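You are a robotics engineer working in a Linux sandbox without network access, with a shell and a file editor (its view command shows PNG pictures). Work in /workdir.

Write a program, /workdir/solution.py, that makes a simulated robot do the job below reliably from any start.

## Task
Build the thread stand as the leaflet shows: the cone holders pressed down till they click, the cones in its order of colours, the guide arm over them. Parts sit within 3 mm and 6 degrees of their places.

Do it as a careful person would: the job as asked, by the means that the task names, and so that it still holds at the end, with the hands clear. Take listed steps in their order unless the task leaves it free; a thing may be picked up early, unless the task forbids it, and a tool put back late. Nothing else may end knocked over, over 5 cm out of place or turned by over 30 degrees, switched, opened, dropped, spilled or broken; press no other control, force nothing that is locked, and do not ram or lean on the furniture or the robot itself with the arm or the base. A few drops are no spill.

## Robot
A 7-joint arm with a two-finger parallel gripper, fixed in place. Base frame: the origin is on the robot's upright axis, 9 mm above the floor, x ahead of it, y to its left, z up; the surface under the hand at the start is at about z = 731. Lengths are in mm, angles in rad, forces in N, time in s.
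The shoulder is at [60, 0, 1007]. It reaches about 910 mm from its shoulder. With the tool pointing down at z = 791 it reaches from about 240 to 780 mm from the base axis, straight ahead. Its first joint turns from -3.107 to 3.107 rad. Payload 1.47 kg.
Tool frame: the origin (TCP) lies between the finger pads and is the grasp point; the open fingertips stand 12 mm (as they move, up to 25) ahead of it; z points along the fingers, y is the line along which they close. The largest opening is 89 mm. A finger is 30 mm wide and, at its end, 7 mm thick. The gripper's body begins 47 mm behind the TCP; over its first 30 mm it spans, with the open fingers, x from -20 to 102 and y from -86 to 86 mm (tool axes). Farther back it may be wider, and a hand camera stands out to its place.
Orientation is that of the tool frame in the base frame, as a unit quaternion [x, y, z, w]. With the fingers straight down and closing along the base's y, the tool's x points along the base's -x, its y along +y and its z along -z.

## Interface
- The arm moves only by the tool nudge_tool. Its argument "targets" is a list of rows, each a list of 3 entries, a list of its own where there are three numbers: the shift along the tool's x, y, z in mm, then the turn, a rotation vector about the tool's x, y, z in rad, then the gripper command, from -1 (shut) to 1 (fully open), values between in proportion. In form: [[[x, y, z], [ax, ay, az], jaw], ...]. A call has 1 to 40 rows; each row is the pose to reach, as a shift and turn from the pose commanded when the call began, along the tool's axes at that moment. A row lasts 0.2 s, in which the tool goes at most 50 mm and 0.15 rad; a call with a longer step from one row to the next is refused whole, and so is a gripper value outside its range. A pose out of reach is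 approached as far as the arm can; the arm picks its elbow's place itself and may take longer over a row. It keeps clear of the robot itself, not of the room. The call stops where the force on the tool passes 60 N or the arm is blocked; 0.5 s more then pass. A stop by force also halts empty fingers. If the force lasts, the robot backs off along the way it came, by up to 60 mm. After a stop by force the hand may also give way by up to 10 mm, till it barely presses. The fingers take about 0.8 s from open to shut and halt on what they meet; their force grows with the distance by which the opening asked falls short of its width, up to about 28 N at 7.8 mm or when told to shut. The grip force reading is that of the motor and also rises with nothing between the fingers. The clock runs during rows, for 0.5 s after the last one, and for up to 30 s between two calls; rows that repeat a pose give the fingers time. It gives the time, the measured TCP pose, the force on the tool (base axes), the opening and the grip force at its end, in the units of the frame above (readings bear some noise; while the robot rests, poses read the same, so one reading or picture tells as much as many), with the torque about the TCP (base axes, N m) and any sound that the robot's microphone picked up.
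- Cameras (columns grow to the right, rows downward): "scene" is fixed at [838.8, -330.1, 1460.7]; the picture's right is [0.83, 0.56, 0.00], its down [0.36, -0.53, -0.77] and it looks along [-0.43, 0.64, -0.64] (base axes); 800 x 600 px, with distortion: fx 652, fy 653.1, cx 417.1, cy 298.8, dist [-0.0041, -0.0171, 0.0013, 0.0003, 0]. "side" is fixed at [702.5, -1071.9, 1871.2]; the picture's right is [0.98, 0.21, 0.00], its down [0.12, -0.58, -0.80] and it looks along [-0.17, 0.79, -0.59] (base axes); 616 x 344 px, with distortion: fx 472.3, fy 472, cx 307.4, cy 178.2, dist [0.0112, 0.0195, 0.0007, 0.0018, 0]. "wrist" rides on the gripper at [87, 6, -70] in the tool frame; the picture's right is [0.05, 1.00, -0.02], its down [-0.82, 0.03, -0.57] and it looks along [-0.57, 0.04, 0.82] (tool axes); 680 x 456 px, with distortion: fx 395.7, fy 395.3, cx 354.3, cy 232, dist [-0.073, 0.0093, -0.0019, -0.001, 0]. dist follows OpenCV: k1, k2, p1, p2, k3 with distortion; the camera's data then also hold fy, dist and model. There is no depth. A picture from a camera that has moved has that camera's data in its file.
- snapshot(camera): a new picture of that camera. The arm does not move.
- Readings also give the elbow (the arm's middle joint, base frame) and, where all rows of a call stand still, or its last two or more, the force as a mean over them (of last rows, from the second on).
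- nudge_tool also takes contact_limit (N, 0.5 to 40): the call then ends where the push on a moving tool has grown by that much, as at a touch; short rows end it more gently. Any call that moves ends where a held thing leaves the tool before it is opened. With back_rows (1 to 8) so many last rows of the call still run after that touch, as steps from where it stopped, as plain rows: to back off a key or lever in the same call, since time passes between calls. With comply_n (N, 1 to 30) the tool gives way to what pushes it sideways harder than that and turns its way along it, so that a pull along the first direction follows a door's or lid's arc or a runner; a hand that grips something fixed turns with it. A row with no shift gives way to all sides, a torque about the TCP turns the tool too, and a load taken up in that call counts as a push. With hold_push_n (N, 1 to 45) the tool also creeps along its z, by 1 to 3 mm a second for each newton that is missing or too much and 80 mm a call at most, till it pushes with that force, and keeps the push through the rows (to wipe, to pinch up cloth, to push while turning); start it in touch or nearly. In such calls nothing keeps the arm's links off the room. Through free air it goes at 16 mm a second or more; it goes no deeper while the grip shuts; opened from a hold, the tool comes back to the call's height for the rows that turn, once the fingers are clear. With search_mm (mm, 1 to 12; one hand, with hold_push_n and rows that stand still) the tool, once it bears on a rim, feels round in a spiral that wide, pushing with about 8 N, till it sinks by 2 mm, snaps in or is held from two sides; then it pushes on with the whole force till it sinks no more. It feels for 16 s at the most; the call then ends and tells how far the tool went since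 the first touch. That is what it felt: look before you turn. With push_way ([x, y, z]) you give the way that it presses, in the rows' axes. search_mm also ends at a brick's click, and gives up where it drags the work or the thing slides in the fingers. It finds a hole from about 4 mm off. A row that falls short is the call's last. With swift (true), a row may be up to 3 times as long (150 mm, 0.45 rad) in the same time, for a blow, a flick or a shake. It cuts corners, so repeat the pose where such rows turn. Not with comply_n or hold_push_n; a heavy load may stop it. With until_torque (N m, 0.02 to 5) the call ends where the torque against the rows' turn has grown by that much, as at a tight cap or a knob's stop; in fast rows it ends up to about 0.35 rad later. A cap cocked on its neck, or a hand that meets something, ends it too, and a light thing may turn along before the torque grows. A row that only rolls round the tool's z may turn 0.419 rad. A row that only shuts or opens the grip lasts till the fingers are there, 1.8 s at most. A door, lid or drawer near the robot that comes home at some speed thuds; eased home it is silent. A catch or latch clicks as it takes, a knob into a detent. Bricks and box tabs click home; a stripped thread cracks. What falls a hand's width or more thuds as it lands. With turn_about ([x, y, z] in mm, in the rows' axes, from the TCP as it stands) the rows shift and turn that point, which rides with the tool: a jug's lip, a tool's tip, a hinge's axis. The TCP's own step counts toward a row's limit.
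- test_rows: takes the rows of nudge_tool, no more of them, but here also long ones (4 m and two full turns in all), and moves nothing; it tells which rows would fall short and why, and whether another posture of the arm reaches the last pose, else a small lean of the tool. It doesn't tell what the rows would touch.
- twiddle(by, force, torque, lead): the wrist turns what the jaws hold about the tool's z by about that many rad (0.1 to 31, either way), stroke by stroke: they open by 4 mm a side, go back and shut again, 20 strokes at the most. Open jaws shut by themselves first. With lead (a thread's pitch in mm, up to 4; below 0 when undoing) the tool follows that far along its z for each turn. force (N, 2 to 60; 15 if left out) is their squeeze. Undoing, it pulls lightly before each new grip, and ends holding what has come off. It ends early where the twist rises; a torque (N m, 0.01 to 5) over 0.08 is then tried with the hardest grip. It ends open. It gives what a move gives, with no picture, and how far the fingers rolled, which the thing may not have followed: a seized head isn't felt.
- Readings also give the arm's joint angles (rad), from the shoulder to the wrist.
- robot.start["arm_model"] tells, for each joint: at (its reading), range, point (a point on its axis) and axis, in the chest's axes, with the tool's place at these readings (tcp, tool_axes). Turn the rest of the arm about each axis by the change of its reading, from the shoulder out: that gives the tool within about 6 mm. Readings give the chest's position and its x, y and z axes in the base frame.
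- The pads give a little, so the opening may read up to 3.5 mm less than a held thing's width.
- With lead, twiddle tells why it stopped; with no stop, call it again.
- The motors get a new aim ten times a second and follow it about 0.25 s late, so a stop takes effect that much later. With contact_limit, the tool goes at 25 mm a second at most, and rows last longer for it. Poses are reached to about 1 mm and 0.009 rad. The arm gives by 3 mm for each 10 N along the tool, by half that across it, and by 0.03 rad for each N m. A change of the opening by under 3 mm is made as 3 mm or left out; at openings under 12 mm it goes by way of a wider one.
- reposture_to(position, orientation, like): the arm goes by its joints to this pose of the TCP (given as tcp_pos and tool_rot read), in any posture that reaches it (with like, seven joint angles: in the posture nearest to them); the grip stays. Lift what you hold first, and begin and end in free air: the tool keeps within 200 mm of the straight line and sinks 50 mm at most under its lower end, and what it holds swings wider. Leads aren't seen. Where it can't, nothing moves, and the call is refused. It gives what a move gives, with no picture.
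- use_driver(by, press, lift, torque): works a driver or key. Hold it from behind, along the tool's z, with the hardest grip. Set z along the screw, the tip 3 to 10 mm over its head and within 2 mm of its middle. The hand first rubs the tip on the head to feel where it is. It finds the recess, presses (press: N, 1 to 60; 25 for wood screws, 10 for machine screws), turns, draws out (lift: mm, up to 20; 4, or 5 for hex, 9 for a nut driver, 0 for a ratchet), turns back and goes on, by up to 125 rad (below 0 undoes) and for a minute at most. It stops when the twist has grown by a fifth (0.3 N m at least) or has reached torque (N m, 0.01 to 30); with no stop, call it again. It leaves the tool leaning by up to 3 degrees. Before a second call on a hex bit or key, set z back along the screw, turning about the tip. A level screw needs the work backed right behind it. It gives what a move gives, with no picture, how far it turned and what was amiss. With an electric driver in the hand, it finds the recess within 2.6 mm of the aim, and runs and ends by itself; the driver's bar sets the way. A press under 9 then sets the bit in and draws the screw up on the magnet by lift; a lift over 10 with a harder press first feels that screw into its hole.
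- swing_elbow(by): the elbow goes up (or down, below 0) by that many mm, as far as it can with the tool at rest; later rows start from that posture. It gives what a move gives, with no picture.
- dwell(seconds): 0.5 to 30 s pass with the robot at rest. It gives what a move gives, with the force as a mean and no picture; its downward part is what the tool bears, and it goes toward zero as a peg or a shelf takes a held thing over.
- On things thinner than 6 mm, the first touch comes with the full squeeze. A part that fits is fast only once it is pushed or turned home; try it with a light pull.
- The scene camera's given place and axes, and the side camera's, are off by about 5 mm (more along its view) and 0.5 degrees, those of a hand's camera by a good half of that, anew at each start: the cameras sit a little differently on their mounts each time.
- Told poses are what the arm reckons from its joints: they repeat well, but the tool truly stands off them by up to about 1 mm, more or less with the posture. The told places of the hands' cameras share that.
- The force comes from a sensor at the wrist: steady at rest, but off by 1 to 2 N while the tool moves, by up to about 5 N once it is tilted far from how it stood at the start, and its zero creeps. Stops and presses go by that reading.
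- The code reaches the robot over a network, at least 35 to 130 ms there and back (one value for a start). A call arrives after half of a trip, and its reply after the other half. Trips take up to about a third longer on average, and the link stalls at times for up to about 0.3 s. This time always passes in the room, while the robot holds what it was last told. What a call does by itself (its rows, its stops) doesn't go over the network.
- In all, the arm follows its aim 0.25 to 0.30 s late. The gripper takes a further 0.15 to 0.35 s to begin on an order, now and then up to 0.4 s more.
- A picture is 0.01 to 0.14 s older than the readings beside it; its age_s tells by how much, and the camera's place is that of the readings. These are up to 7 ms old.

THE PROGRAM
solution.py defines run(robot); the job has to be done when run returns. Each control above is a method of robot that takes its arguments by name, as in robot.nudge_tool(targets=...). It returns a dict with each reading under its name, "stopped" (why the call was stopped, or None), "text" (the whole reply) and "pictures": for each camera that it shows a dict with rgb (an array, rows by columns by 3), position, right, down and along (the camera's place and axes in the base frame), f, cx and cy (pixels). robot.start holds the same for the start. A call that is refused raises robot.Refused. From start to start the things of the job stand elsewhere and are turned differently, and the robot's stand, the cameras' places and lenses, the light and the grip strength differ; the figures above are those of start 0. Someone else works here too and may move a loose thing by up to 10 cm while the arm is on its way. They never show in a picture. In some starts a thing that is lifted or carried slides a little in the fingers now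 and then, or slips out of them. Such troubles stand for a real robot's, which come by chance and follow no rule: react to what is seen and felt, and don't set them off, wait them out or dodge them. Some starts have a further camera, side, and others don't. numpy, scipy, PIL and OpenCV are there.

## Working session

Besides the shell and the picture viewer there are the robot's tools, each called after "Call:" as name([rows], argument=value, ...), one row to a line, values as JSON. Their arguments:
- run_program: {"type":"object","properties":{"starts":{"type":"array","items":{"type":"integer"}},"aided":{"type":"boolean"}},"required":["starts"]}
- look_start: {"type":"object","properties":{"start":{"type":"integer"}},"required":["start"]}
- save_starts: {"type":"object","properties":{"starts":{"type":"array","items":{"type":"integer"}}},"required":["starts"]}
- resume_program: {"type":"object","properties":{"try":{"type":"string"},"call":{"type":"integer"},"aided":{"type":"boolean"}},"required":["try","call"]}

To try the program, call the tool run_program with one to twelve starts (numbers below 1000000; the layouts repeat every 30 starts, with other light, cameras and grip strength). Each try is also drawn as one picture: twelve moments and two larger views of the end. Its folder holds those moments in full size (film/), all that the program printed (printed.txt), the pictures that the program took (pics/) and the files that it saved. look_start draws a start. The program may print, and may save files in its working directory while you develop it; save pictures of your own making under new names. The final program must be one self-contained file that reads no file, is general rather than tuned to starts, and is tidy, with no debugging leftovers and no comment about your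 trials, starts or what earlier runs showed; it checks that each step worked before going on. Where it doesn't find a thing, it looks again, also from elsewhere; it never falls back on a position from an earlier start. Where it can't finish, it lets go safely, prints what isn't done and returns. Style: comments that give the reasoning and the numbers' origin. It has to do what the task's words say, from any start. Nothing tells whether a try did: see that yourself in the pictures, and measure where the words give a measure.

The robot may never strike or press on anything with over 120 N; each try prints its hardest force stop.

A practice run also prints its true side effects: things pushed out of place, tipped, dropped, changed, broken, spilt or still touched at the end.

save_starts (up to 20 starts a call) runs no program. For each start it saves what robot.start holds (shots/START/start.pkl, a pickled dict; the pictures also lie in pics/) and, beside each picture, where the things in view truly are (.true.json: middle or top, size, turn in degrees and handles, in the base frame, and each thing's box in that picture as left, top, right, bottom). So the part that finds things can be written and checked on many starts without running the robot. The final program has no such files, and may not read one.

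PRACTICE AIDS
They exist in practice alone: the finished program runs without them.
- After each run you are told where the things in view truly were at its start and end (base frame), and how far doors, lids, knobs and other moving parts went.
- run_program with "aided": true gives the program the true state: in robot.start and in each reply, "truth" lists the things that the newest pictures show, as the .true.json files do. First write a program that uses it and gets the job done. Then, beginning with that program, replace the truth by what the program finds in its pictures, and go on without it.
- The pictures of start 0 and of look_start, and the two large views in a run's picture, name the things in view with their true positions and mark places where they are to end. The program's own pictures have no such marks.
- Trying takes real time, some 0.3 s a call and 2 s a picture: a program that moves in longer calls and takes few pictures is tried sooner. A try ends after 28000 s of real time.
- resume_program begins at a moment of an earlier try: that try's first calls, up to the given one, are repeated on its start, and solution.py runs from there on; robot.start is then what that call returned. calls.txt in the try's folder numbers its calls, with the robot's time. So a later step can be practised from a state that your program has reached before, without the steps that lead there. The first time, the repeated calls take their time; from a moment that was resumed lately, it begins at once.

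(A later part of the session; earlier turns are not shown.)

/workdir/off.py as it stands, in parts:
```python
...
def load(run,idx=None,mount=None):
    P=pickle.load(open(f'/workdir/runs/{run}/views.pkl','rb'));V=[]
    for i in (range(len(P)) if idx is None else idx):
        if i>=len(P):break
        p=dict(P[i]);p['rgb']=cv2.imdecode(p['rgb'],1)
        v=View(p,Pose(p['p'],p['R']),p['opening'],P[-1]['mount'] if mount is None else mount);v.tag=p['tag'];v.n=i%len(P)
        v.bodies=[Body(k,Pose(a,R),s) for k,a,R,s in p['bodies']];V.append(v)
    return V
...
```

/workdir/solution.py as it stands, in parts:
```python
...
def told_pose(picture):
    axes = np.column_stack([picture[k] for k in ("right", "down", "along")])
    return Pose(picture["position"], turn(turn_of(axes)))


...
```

Call:
run_program(starts=[175,176,177,178,179,180,181,182,183,184])

```text
start 175: the program ran to its end; ended at 689 s after 296 calls; force stops 0; side effects: none; picture: runs/043_start175/film.png
truly, at the start (base frame, mm): spool dish middle [498.0, 530.0, 740.0], turned 91.0 degrees; spool cushion middle [109.0, 507.0, 739.0], turned -55.0 degrees; gold topstitch cone middle [683.0, -60.0, 786.0], turned 43.0 degrees; spool dish middle [101.0, 649.0, 740.0], turned -22.0 degrees; spool cushion middle [282.0, 311.0, 739.0], turned -145.0 degrees; rust topstitch cone middle [585.0, 58.0, 786.0], turned 55.0 degrees; spool dish middle [220.0, 450.0, 740.0], turned 114.0 degrees; spool cushion middle [319.0, 441.0, 739.0], turned 1.0 degrees; navy topstitch cone middle [619.0, 367.0, 786.0], turned 28.0 degrees; square mast middle [696.0, 153.0, 862.0], turned -73.0 degrees; thread guide arm middle [274.0, 617.0, 749.0], turned -32.0 degrees; cone holder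 middle [459.0, 87.0, 754.0], turned 98.0 degrees; cone holder middle [823.0, 170.0, 754.0], turned -166.0 degrees; cone holder middle [836.0, 63.0, 754.0], turned -101.0 degrees; thread stand base middle [484.0, 330.0, 779.0], turned -95.0 degrees; thread stand leaflet middle [653.0, 615.0, 867.0], turned -53.0 degrees
truly, at the end (base frame, mm): spool dish middle [455.0, 246.0, 753.0], turned -84.0 degrees; spool cushion middle [471.0, 418.0, 756.0], turned 122.0 degrees; gold topstitch cone middle [472.0, 419.0, 813.0], turned -47.0 degrees; spool dish middle [470.0, 418.0, 753.0], turned 157.0 degrees; spool cushion middle [463.0, 332.0, 756.0], turned 84.0 degrees; rust topstitch cone middle [462.0, 332.0, 813.0], turned -46.0 degrees; spool dish middle [462.0, 332.0, 753.0], turned -45.0 degrees; spool cushion middle [454.0, 246.0, 756.0], turned -155.0 degrees; navy topstitch cone middle [456.0, 246.0, 813.0], turned -101.0 degrees; square mast middle [520.0, 327.0, 868.0], turned 175.0 degrees; thread guide arm middle [489.0, 329.0, 977.0], turned -95.0 degrees; cone holder middle [470.0, 418.0, 781.0], turned -26.0 degrees; cone holder middle [455.0, 246.0, 781.0], turned 41.0 degrees; cone holder middle [463.0, 332.0, 781.0], turned 158.0 degrees; thread stand base middle [484.0, 330.0, 779.0], turned -95.0 degrees; thread stand leaflet middle [653.0, 615.0, 867.0], turned -53.0 degrees
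dish: the fingers met something on their way down
gold cone: it slipped out of the fingers
The thread stand is built.

start 176: the program ran to its end; ended at 566 s after 264 calls; force stops 0; side effects: none; picture: runs/043_start176/film.png
truly, at the start (base frame, mm): spool dish middle [367.0, 200.0, 742.0], turned -129.0 degrees; spool cushion middle [405.0, 90.0, 742.0], turned -43.0 degrees; gold topstitch cone middle [628.0, -147.0, 791.0], turned 62.0 degrees; spool dish middle [319.0, 48.0, 742.0], turned 55.0 degrees; spool cushion middle [630.0, 46.0, 742.0], turned 93.0 degrees; rust topstitch cone middle [451.0, -386.0, 791.0], turned -144.0 degrees; spool dish middle [311.0, 263.0, 742.0], turned 124.0 degrees; spool cushion middle [333.0, -138.0, 742.0], turned 98.0 degrees; navy topstitch cone middle [405.0, -489.0, 791.0], turned 82.0 degrees; square mast middle [700.0, -260.0, 870.0], turned -13.0 degrees; thread guide arm middle [463.0, 328.0, 752.0], turned -119.0 degrees; cone holder middle [342.0, -307.0, 758.0], turned -166.0 degrees; cone holder middle [336.0, -406.0, 758.0], turned 82.0 degrees; cone holder middle [628.0, -416.0, 758.0], turned 128.0 degrees
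truly, at the end (base frame, mm): spool dish middle [494.0, -210.0, 756.0], turned 126.0 degrees; spool cushion middle [436.0, -41.0, 760.0], turned -126.0 degrees; gold topstitch cone middle [437.0, -40.0, 819.0], turned 5.0 degrees; spool dish middle [436.0, -40.0, 756.0], turned -26.0 degrees; spool cushion middle [495.0, -211.0, 760.0], turned 61.0 degrees; rust topstitch cone middle [466.0, -126.0, 819.0], turned -171.0 degrees; spool dish middle [466.0, -125.0, 756.0], turned 72.0 degrees; spool cushion middle [466.0, -125.0, 760.0], turned 56.0 degrees; navy topstitch cone middle [495.0, -211.0, 819.0], turned 65.0 degrees; square mast middle [522.0, -106.0, 876.0], turned -71.0 degrees; thread guide arm middle [491.0, -116.0, 990.0], turned -71.0 degrees; cone holder middle [465.0, -125.0, 786.0], turned -159.0 degrees; cone holder middle [495.0, -211.0, 786.0], turned 112.0 degrees; cone holder middle [435.0, -40.0, 787.0], turned 92.0 degrees; thread stand base middle [486.0, -118.0, 784.0], turned -71.0 degrees; thread stand leaflet middle [792.0, 66.0, 869.0], turned -79.0 degrees
The thread stand is built.

start 177: the program ran to its end; ended at 687 s after 302 calls; force stops 0; side effects: none; picture: runs/043_start177/film.png
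truly, at the start (base frame, mm): spool dish middle [365.0, 199.0, 738.0], turned -32.0 degrees; spool cushion middle [-38.0, 493.0, 737.0], turned -74.0 degrees; gold topstitch cone middle [424.0, 117.0, 784.0], turned 112.0 degrees; spool dish middle [64.0, 553.0, 738.0], turned -179.0 degrees; spool cushion middle [227.0, 372.0, 737.0], turned -92.0 degrees; rust topstitch cone middle [586.0, 115.0, 784.0], turned -89.0 degrees; spool dish middle [155.0, 312.0, 738.0], turned 151.0 degrees; spool cushion middle [-6.0, 654.0, 737.0], turned -117.0 degrees; navy topstitch cone middle [537.0, 22.0, 784.0], turned -154.0 degrees; square mast middle [601.0, 253.0, 858.0], turned -152.0 degrees; thread guide arm middle [240.0, 647.0, 747.0], turned 146.0 degrees; cone holder middle [396.0, 509.0, 753.0], turned 72.0 degrees; cone holder middle [621.0, 407.0, 753.0], turned -153.0 degrees; cone holder middle [487.0, 221.0, 753.0], turned -48.0 degrees; thread stand base middle [388.0, 385.0, 777.0], turned -39.0 degrees; mast rest middle [580.0, 268.0, 750.0], turned 9.0 degrees
truly, at the end (base frame, mm): spool dish middle [440.0, 316.0, 751.0], turned 69.0 degrees; spool cushion middle [375.0, 368.0, 754.0], turned 161.0 degrees; gold topstitch cone middle [310.0, 422.0, 810.0], turned 56.0 degrees; spool dish middle [309.0, 422.0, 751.0], turned 53.0 degrees; spool cushion middle [440.0, 316.0, 754.0], turned 158.0 degrees; rust topstitch cone middle [374.0, 368.0, 810.0], turned -143.0 degrees; spool dish middle [375.0, 369.0, 751.0], turned 84.0 degrees; spool cushion middle [309.0, 423.0, 754.0], turned 75.0 degrees; navy topstitch cone middle [441.0, 316.0, 810.0], turned 163.0 degrees; square mast middle [410.0, 413.0, 863.0], turned 141.0 degrees; thread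 guide arm middle [391.0, 389.0, 970.0], turned -39.0 degrees; cone holder middle [375.0, 369.0, 779.0], turned -15.0 degrees; cone holder middle [309.0, 422.0, 779.0], turned 120.0 degrees; cone holder middle [441.0, 316.0, 779.0], turned -128.0 degrees; thread stand base middle [388.0, 385.0, 777.0], turned -39.0 degrees; mast rest middle [580.0, 268.0, 750.0], turned 9.0 degrees
dish: it slipped out of the fingers
dish: it slipped out of the fingers
The thread stand is built.

start 178: the program ran to its end; ended at 671 s after 294 calls; force stops 0; side effects: none; picture: runs/043_start178/film.png
truly, at the start (base frame, mm): spool dish middle [508.0, 425.0, 741.0], turned 156.0 degrees; spool cushion middle [208.0, 358.0, 740.0], turned 156.0 degrees; gold topstitch cone middle [768.0, 184.0, 786.0], turned 24.0 degrees; spool dish middle [0.0, 610.0, 741.0], turned 101.0 degrees; spool cushion middle [248.0, 487.0, 740.0], turned 84.0 degrees; rust topstitch cone middle [436.0, 131.0, 786.0], turned -97.0 degrees; spool dish middle [129.0, 725.0, 741.0], turned 41.0 degrees; spool cushion middle [54.0, 448.0, 740.0], turned 85.0 degrees; navy topstitch cone middle [241.0, 265.0, 786.0], turned 160.0 degrees; square mast middle [651.0, 205.0, 859.0], turned 19.0 degrees; thread guide arm middle [267.0, 575.0, 750.0], turned 125.0 degrees; cone holder middle [729.0, -61.0, 755.0], turned -75.0 degrees; cone holder middle [370.0, 128.0, 755.0], turned -162.0 degrees; cone holder middle [576.0, 19.0, 755.0], turned -37.0 degrees
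truly, at the end (base frame, mm): spool dish middle [351.0, 379.0, 754.0], turned 62.0 degrees; spool cushion middle [472.0, 264.0, 757.0], turned 42.0 degrees; gold topstitch cone middle [349.0, 378.0, 812.0], turned -29.0 degrees; spool dish middle [410.0, 322.0, 754.0], turned -38.0 degrees; spool cushion middle [411.0, 322.0, 757.0], turned -36.0 degrees; rust topstitch cone middle [411.0, 322.0, 812.0], turned -160.0 degrees; spool dish middle [471.0, 265.0, 754.0], turned -67.0 degrees; spool cushion middle [351.0, 379.0, 757.0], turned -49.0 degrees; navy topstitch cone middle [471.0, 265.0, 812.0], turned 61.0 degrees; square mast middle [449.0, 362.0, 864.0], turned -43.0 degrees; thread guide arm middle [428.0, 340.0, 969.0], turned -43.0 degrees; cone holder middle [411.0, 321.0, 781.0], turned -113.0 degrees; cone holder middle [471.0, 264.0, 781.0], turned -3.0 degrees; cone holder middle [350.0, 379.0, 781.0], turned -84.0 degrees; thread stand base middle [425.0, 336.0, 779.0], turned -43.0 degrees; thread stand leaflet middle [614.0, 589.0, 868.0], turned -32.0 degrees
dish: it slipped out of the fingers
The thread stand is built.

start 179: the program ran to its end; ended at 618 s after 277 calls; force stops 0; side effects: none; picture: runs/043_start179/film.png
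truly, at the start (base frame, mm): spool dish middle [202.0, 397.0, 741.0], turned -70.0 degrees; spool cushion middle [245.0, 532.0, 740.0], turned 109.0 degrees; gold topstitch cone middle [795.0, 294.0, 790.0], turned 61.0 degrees; spool dish middle [370.0, 218.0, 741.0], turned -114.0 degrees; spool cushion middle [85.0, 479.0, 740.0], turned -155.0 degrees; rust topstitch cone middle [544.0, 112.0, 790.0], turned -3.0 degrees; spool dish middle [150.0, 605.0, 741.0], turned 126.0 degrees; spool cushion middle [-19.0, 567.0, 740.0], turned -19.0 degrees; navy topstitch cone middle [457.0, 110.0, 790.0], turned -113.0 degrees; square mast middle [670.0, 358.0, 871.0], turned -39.0 degrees; thread guide arm middle [193.0, 707.0, 751.0], turned -49.0 degrees; cone holder middle [316.0, 310.0, 757.0], turned 30.0 degrees; cone holder middle [542.0, 210.0, 757.0], turned 155.0 degrees; cone holder middle [781.0, 126.0, 757.0], turned 151.0 degrees; thread stand base middle [419.0, 377.0, 783.0], turned -48.0 degrees
truly, at the end (base frame, mm): spool dish middle [341.0, 431.0, 755.0], turned 171.0 degrees; spool cushion middle [342.0, 431.0, 759.0], turned 17.0 degrees; gold topstitch cone middle [342.0, 431.0, 819.0], turned -9.0 degrees; spool dish middle [464.0, 293.0, 755.0], turned 130.0 degrees; spool cushion middle [403.0, 362.0, 759.0], turned 69.0 degrees; rust topstitch cone middle [403.0, 361.0, 819.0], turned -64.0 degrees; spool dish middle [403.0, 362.0, 755.0], turned 28.0 degrees; spool cushion middle [463.0, 293.0, 759.0], turned -167.0 degrees; navy topstitch cone middle [463.0, 294.0, 819.0], turned -177.0 degrees; square mast middle [448.0, 402.0, 877.0], turned -138.0 degrees; thread guide arm middle [423.0, 380.0, 992.0], turned -48.0 degrees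; cone holder middle [403.0, 362.0, 785.0], turned -26.0 degrees; cone holder middle [342.0, 430.0, 785.0], turned 38.0 degrees; cone holder middle [463.0, 293.0, 785.0], turned 93.0 degrees; thread stand base middle [419.0, 377.0, 783.0], turned -48.0 degrees; thread stand leaflet middle [493.0, 694.0, 868.0], turned -35.0 degrees
The thread stand is built.

start 180: the program ran to its end; ended at 697 s after 312 calls; force stops 0; side effects: none; picture: runs/043_start180/film.png
truly, at the start (base frame, mm): spool dish middle [473.0, 527.0, 736.0], turned -144.0 degrees; spool cushion middle [199.0, 503.0, 736.0], turned 98.0 degrees; gold topstitch cone middle [612.0, 0.0, 782.0], turned -6.0 degrees; spool dish middle [56.0, 492.0, 736.0], turned 73.0 degrees; spool cushion middle [255.0, 342.0, 736.0], turned 5.0 degrees; rust topstitch cone middle [643.0, 99.0, 782.0], turned 33.0 degrees; spool dish middle [157.0, 696.0, 736.0], turned 38.0 degrees; spool cushion middle [108.0, 604.0, 736.0], turned -18.0 degrees; navy topstitch cone middle [506.0, 121.0, 782.0], turned -57.0 degrees; square mast middle [636.0, 260.0, 857.0], turned 145.0 degrees; thread guide arm middle [343.0, 610.0, 746.0], turned -9.0 degrees; cone holder middle [748.0, 114.0, 751.0], turned 134.0 degrees; cone holder middle [304.0, 267.0, 751.0], turned 125.0 degrees; cone holder middle [586.0, 167.0, 751.0], turned -73.0 degrees
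truly, at the end (base frame, mm): spool dish middle [449.0, 362.0, 749.0], turned 103.0 degrees; spool cushion middle [449.0, 362.0, 752.0], turned -9.0 degrees; gold topstitch cone middle [372.0, 398.0, 808.0], turned -31.0 degrees; spool dish middle [371.0, 398.0, 749.0], turned -39.0 degrees; spool cushion middle [527.0, 328.0, 752.0], turned -84.0 degrees; rust topstitch cone middle [450.0, 363.0, 808.0], turned -2.0 degrees; spool dish middle [527.0, 328.0, 749.0], turned -104.0 degrees; spool cushion middle [370.0, 397.0, 752.0], turned -133.0 degrees; navy topstitch cone middle [526.0, 328.0, 808.0], turned -84.0 degrees; square mast middle [472.0, 414.0, 863.0], turned 66.0 degrees; thread guide arm middle [459.0, 386.0, 970.0], turned -24.0 degrees; cone holder middle [371.0, 397.0, 777.0], turned 88.0 degrees; cone holder middle [449.0, 362.0, 777.0], turned 43.0 degrees; cone holder middle [527.0, 328.0, 778.0], turned -76.0 degrees; thread stand base middle [457.0, 381.0, 775.0], turned -24.0 degrees; thread stand leaflet middle [667.0, 612.0, 863.0], turned -39.0 degrees
dish: it slipped out of the fingers
mast: it slipped out of the fingers
The thread stand is built.

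start 181: the program ran to its end; ended at 635 s after 286 calls; force stops 0; side effects: none; picture: runs/043_start181/film.png
truly, at the start (base frame, mm): spool dish middle [112.0, 655.0, 739.0], turned -89.0 degrees; spool cushion middle [193.0, 445.0, 739.0], turned -21.0 degrees; gold topstitch cone middle [750.0, 58.0, 786.0], turned 7.0 degrees; spool dish middle [177.0, 611.0, 739.0], turned 136.0 degrees; spool cushion middle [136.0, 524.0, 739.0], turned 107.0 degrees; rust topstitch cone middle [324.0, 176.0, 786.0], turned 49.0 degrees; spool dish middle [4.0, 556.0, 739.0], turned 76.0 degrees; spool cushion middle [259.0, 262.0, 739.0], turned 126.0 degrees; navy topstitch cone middle [480.0, 136.0, 786.0], turned 173.0 degrees; square mast middle [670.0, 251.0, 864.0], turned -171.0 degrees; thread guide arm middle [275.0, 614.0, 749.0], turned -71.0 degrees; cone holder middle [560.0, 60.0, 754.0], turned 174.0 degrees; cone holder middle [473.0, 21.0, 754.0], turned -137.0 degrees; cone holder middle [365.0, 123.0, 754.0], turned -81.0 degrees; thread stand base middle [410.0, 358.0, 780.0], turned -48.0 degrees
truly, at the end (base frame, mm): spool dish middle [394.0, 343.0, 753.0], turned 108.0 degrees; spool cushion middle [393.0, 343.0, 756.0], turned -103.0 degrees; gold topstitch cone middle [335.0, 410.0, 814.0], turned -45.0 degrees; spool dish middle [453.0, 279.0, 753.0], turned 54.0 degrees; spool cushion middle [335.0, 409.0, 756.0], turned -10.0 degrees; rust topstitch cone middle [394.0, 343.0, 814.0], turned -32.0 degrees; spool dish middle [334.0, 409.0, 753.0], turned -67.0 degrees; spool cushion middle [453.0, 279.0, 756.0], turned -27.0 degrees; navy topstitch cone middle [454.0, 279.0, 814.0], turned 108.0 degrees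; square mast middle [438.0, 384.0, 870.0], turned 133.0 degrees; thread guide arm middle [415.0, 364.0, 981.0], turned -47.0 degrees; cone holder middle [394.0, 344.0, 782.0], turned 119.0 degrees; cone holder middle [334.0, 409.0, 782.0], turned 167.0 degrees; cone holder middle [453.0, 279.0, 782.0], turned -114.0 degrees; thread stand base middle [410.0, 358.0, 780.0], turned -48.0 degrees; thread stand leaflet middle [553.0, 599.0, 866.0], turned -43.0 degrees
cushion: the picture doesn't show it as it was thought to lie
The thread stand is built.

start 182: the program ran to its end; ended at 661 s after 293 calls; force stops 0; side effects: none; picture: runs/043_start182/film.png
truly, at the start (base frame, mm): spool dish middle [246.0, 326.0, 751.0], turned -97.0 degrees; spool cushion middle [79.0, 426.0, 751.0], turned -120.0 degrees; gold topstitch cone middle [789.0, 146.0, 799.0], turned -66.0 degrees; spool dish middle [314.0, 260.0, 751.0], turned -45.0 degrees; spool cushion middle [318.0, 460.0, 751.0], turned 39.0 degrees; rust topstitch cone middle [380.0, 149.0, 799.0], turned -56.0 degrees; spool dish middle [195.0, 431.0, 751.0], turned 6.0 degrees; spool cushion middle [162.0, 537.0, 751.0], turned -156.0 degrees; navy topstitch cone middle [549.0, 369.0, 799.0], turned 9.0 degrees; square mast middle [667.0, 151.0, 875.0], turned 28.0 degrees; thread guide arm middle [340.0, 601.0, 761.0], turned -64.0 degrees; cone holder middle [488.0, 46.0, 767.0], turned 73.0 degrees; cone holder middle [529.0, 107.0, 767.0], turned -82.0 degrees; cone holder middle [405.0, 87.0, 767.0], turned -49.0 degrees; thread stand base middle [461.0, 283.0, 792.0], turned -65.0 degrees
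truly, at the end (base frame, mm): spool dish middle [442.0, 275.0, 765.0], turned 103.0 degrees; spool cushion middle [442.0, 274.0, 768.0], turned 85.0 degrees; gold topstitch cone middle [405.0, 355.0, 826.0], turned 173.0 degrees; spool dish middle [478.0, 196.0, 765.0], turned 174.0 degrees; spool cushion middle [478.0, 195.0, 768.0], turned -102.0 degrees; rust topstitch cone middle [443.0, 275.0, 826.0], turned -146.0 degrees; spool dish middle [405.0, 355.0, 765.0], turned -132.0 degrees; spool cushion middle [404.0, 354.0, 768.0], turned 51.0 degrees; navy topstitch cone middle [479.0, 195.0, 826.0], turned -94.0 degrees; square mast middle [495.0, 298.0, 881.0], turned -65.0 degrees; thread guide arm middle [466.0, 285.0, 991.0], turned -65.0 degrees; cone holder middle [405.0, 354.0, 794.0], turned -13.0 degrees; cone holder middle [442.0, 274.0, 794.0], turned 169.0 degrees; cone holder middle [478.0, 195.0, 794.0], turned -87.0 degrees; thread stand base middle [461.0, 283.0, 792.0], turned -65.0 degrees; thread stand leaflet middle [645.0, 584.0, 879.0], turned -44.0 degrees
cone holder: it slipped out of the fingers
The thread stand is built.

start 183: the program ran to its end; ended at 760 s after 343 calls; force stops 0; side effects: none; picture: runs/043_start183/film.png
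truly, at the start (base frame, mm): spool dish middle [610.0, 30.0, 754.0], turned -49.0 degrees; spool cushion middle [595.0, 172.0, 754.0], turned -22.0 degrees; gold topstitch cone middle [607.0, -131.0, 806.0], turned 126.0 degrees; spool dish middle [524.0, 475.0, 754.0], turned 67.0 degrees; spool cushion middle [462.0, 212.0, 754.0], turned 31.0 degrees; rust topstitch cone middle [351.0, -291.0, 806.0], turned -179.0 degrees; spool dish middle [471.0, 352.0, 754.0], turned -66.0 degrees; spool cushion middle [343.0, 128.0, 754.0], turned -92.0 degrees; navy topstitch cone middle [324.0, -33.0, 806.0], turned 171.0 degrees; square mast middle [574.0, -237.0, 889.0], turned -170.0 degrees; thread guide arm middle [693.0, 413.0, 765.0], turned -114.0 degrees; cone holder middle [555.0, -357.0, 771.0], turned 170.0 degrees; cone holder middle [285.0, -146.0, 771.0], turned 119.0 degrees; cone holder middle [378.0, -227.0, 771.0], turned 91.0 degrees; thread stand base middle [472.0, 5.0, 798.0], turned -94.0 degrees
truly, at the end (base frame, mm): spool dish middle [443.0, -87.0, 769.0], turned -154.0 degrees; spool cushion middle [456.0, 100.0, 773.0], turned -139.0 degrees; gold topstitch cone middle [456.0, 101.0, 835.0], turned 41.0 degrees; spool dish middle [455.0, 102.0, 769.0], turned -77.0 degrees; spool cushion middle [450.0, 6.0, 773.0], turned -125.0 degrees; rust topstitch cone middle [450.0, 6.0, 835.0], turned 132.0 degrees; spool dish middle [450.0, 6.0, 769.0], turned 162.0 degrees; spool cushion middle [443.0, -88.0, 773.0], turned -176.0 degrees; navy topstitch cone middle [443.0, -87.0, 835.0], turned 100.0 degrees; square mast middle [512.0, 3.0, 895.0], turned 86.0 degrees; thread guide arm middle [478.0, 5.0, 1014.0], turned -94.0 degrees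; cone holder middle [455.0, 101.0, 800.0], turned 108.0 degrees; cone holder middle [449.0, 7.0, 801.0], turned 62.0 degrees; cone holder middle [443.0, -88.0, 801.0], turned -26.0 degrees; thread stand base middle [472.0, 5.0, 798.0], turned -94.0 degrees; thread stand leaflet middle [813.0, 52.0, 881.0], turned -99.0 degrees
cushion: the picture doesn't show it as it was thought to lie
mast: it slipped out of the fingers
The thread stand is built.

start 184: the program ran to its end; ended at 631 s after 283 calls; force stops 0; side effects: none; picture: runs/043_start184/film.png
truly, at the start (base frame, mm): spool dish middle [638.0, -138.0, 741.0], turned 15.0 degrees; spool cushion middle [516.0, 283.0, 740.0], turned -161.0 degrees; gold topstitch cone middle [311.0, -529.0, 786.0], turned 2.0 degrees; spool dish middle [349.0, 136.0, 741.0], turned 60.0 degrees; spool cushion middle [603.0, -19.0, 740.0], turned 179.0 degrees; rust topstitch cone middle [315.0, -109.0, 786.0], turned -102.0 degrees; spool dish middle [623.0, 323.0, 741.0], turned 65.0 degrees; spool cushion middle [340.0, 255.0, 740.0], turned -139.0 degrees; navy topstitch cone middle [461.0, -457.0, 786.0], turned 74.0 degrees; square mast middle [602.0, -366.0, 860.0], turned -115.0 degrees; thread guide arm middle [543.0, 130.0, 750.0], turned -61.0 degrees; cone holder middle [344.0, -288.0, 755.0], turned -94.0 degrees; cone holder middle [346.0, -628.0, 755.0], turned -90.0 degrees; cone holder middle [471.0, -646.0, 755.0], turned 59.0 degrees; thread stand base middle [471.0, -147.0, 779.0], turned -78.0 degrees; mast rest middle [602.0, -366.0, 752.0], turned -115.0 degrees
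truly, at the end (base frame, mm): spool dish middle [468.0, -232.0, 754.0], turned -2.0 degrees; spool cushion middle [469.0, -232.0, 757.0], turned 93.0 degrees; gold topstitch cone middle [433.0, -68.0, 812.0], turned -11.0 degrees; spool dish middle [433.0, -67.0, 754.0], turned -37.0 degrees; spool cushion middle [433.0, -68.0, 757.0], turned 99.0 degrees; rust topstitch cone middle [451.0, -149.0, 812.0], turned -157.0 degrees; spool dish middle [451.0, -149.0, 754.0], turned -44.0 degrees; spool cushion middle [451.0, -150.0, 757.0], turned 103.0 degrees; navy topstitch cone middle [468.0, -232.0, 812.0], turned 45.0 degrees; square mast middle [505.0, -138.0, 865.0], turned -168.0 degrees; thread guide arm middle [477.0, -144.0, 971.0], turned -78.0 degrees; cone holder middle [450.0, -150.0, 781.0], turned -127.0 degrees; cone holder middle [433.0, -68.0, 782.0], turned -101.0 degrees; cone holder middle [468.0, -232.0, 781.0], turned 38.0 degrees; thread stand base middle [470.0, -146.0, 779.0], turned -78.0 degrees; thread stand leaflet middle [803.0, -54.0, 868.0], turned -91.0 degrees
dish: the picture doesn't show it as it was thought to lie
The thread stand is built.
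```

```bash
cd /workdir && cmp solution.py runs/043_start184/solution.py && echo same && python3 - <<'E'
import glob,json,cv2,numpy as np
tiles=[]
for s in range(175,185):
    d=f'runs/043_start{s}'
    J=sorted(glob.glob(d+'/pics/*_wrist.json'))[:16]
    j=max(J,key=lambda f:json.load(open(f))['along'][2] if json.load(open(f))['position'][2]<1300 and np.dot(json.load(open(f))['along'][:2],json.load(open(f))['position'][:2])>100 else -9)
    a=cv2.imread(j[:-4]+'png'); b=cv2.imread(sorted(glob.glob(d+'/film/*.png'))[-1])
    h,w=b.shape[:2]; b=b[h//8:h*3//4,w//5:w*4//5]
    t=np.vstack([cv2.resize(a,(380,255),interpolation=cv2.INTER_AREA),cv2.resize(b,(380,290))])
    cv2.putText(t,str(s),(5,22),0,0.7,(0,255,255),2);tiles.append(t)
cv2.imwrite('v/final.png',np.vstack([np.hstack(tiles[:5]),np.hstack(tiles[5:])]))
P=sorted(glob.glob('runs/043_start175/pics/*_wrist.png'))[12:28]
T=[]
for p in P:
    t=cv2.resize(cv2.imread(p),(340,228),interpolation=cv2.INTER_AREA);cv2.putText(t,p[-13:-10],(5,20),0,0.6,(0,255,255),2);T.append(t)
cv2.imwrite('v/touch.png',np.vstack([np.hstack(T[i:i+4]) for i in range(0,16,4)]))
E
```

```text
same
```

View /workdir/v/final.png

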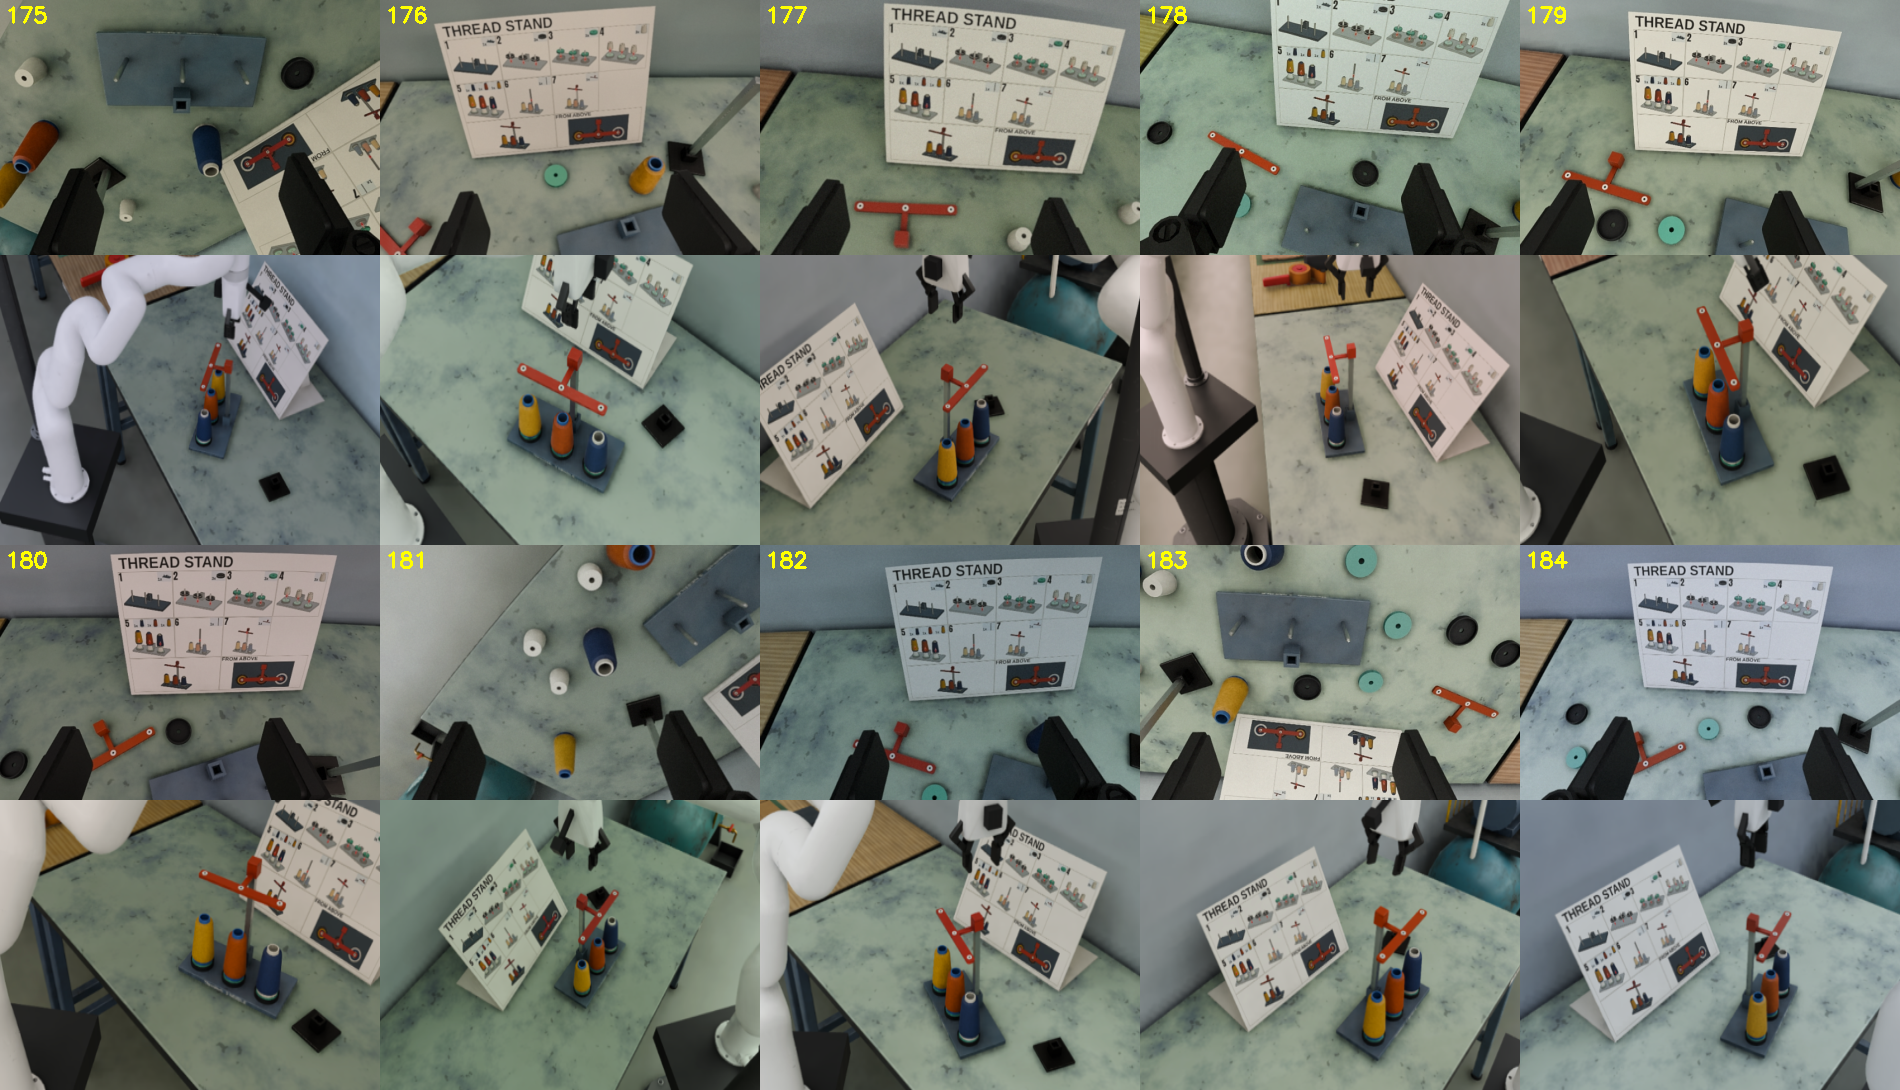

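View /workdir/v/touch.png

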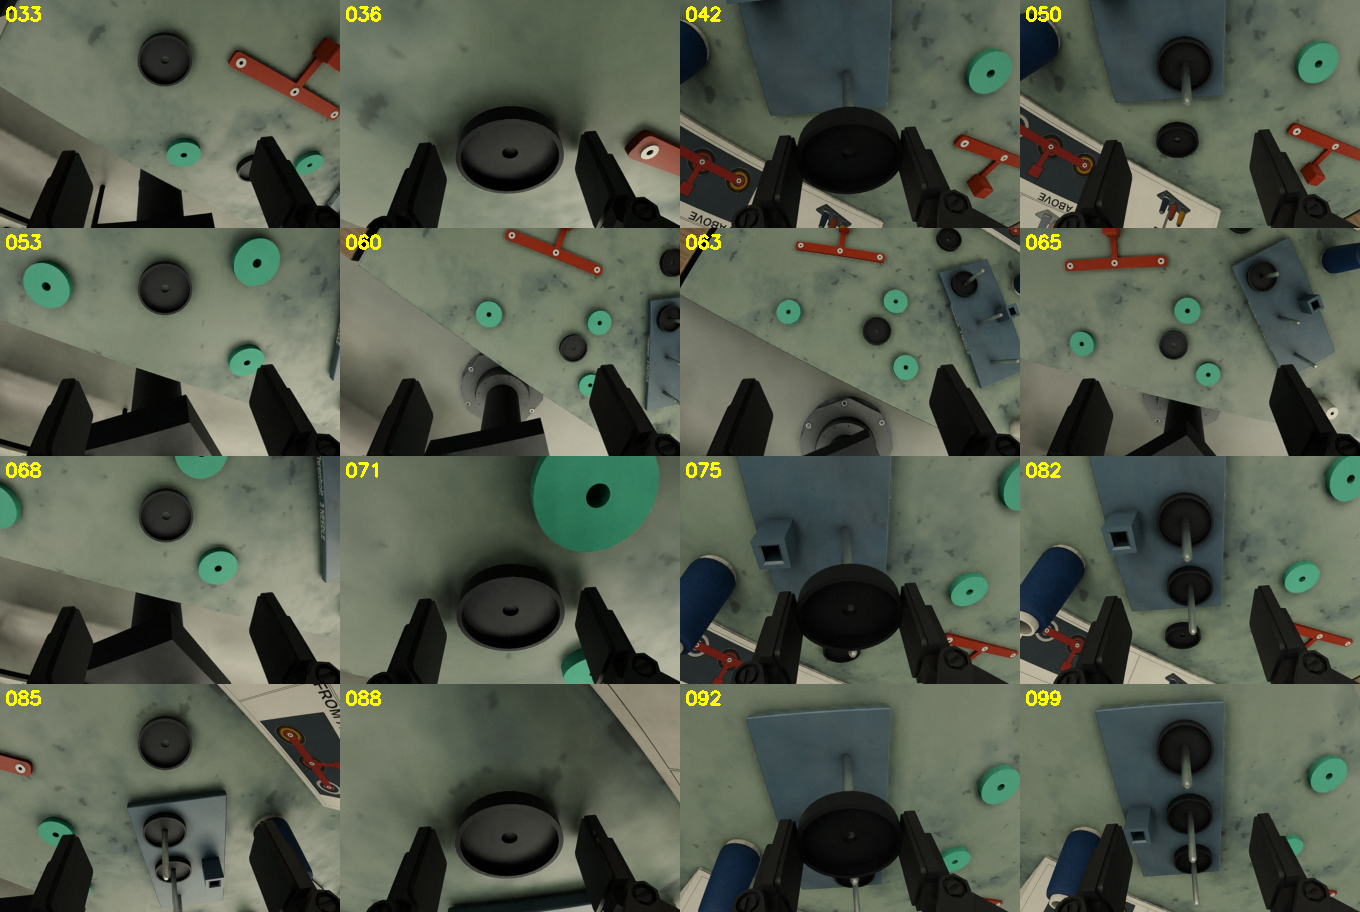

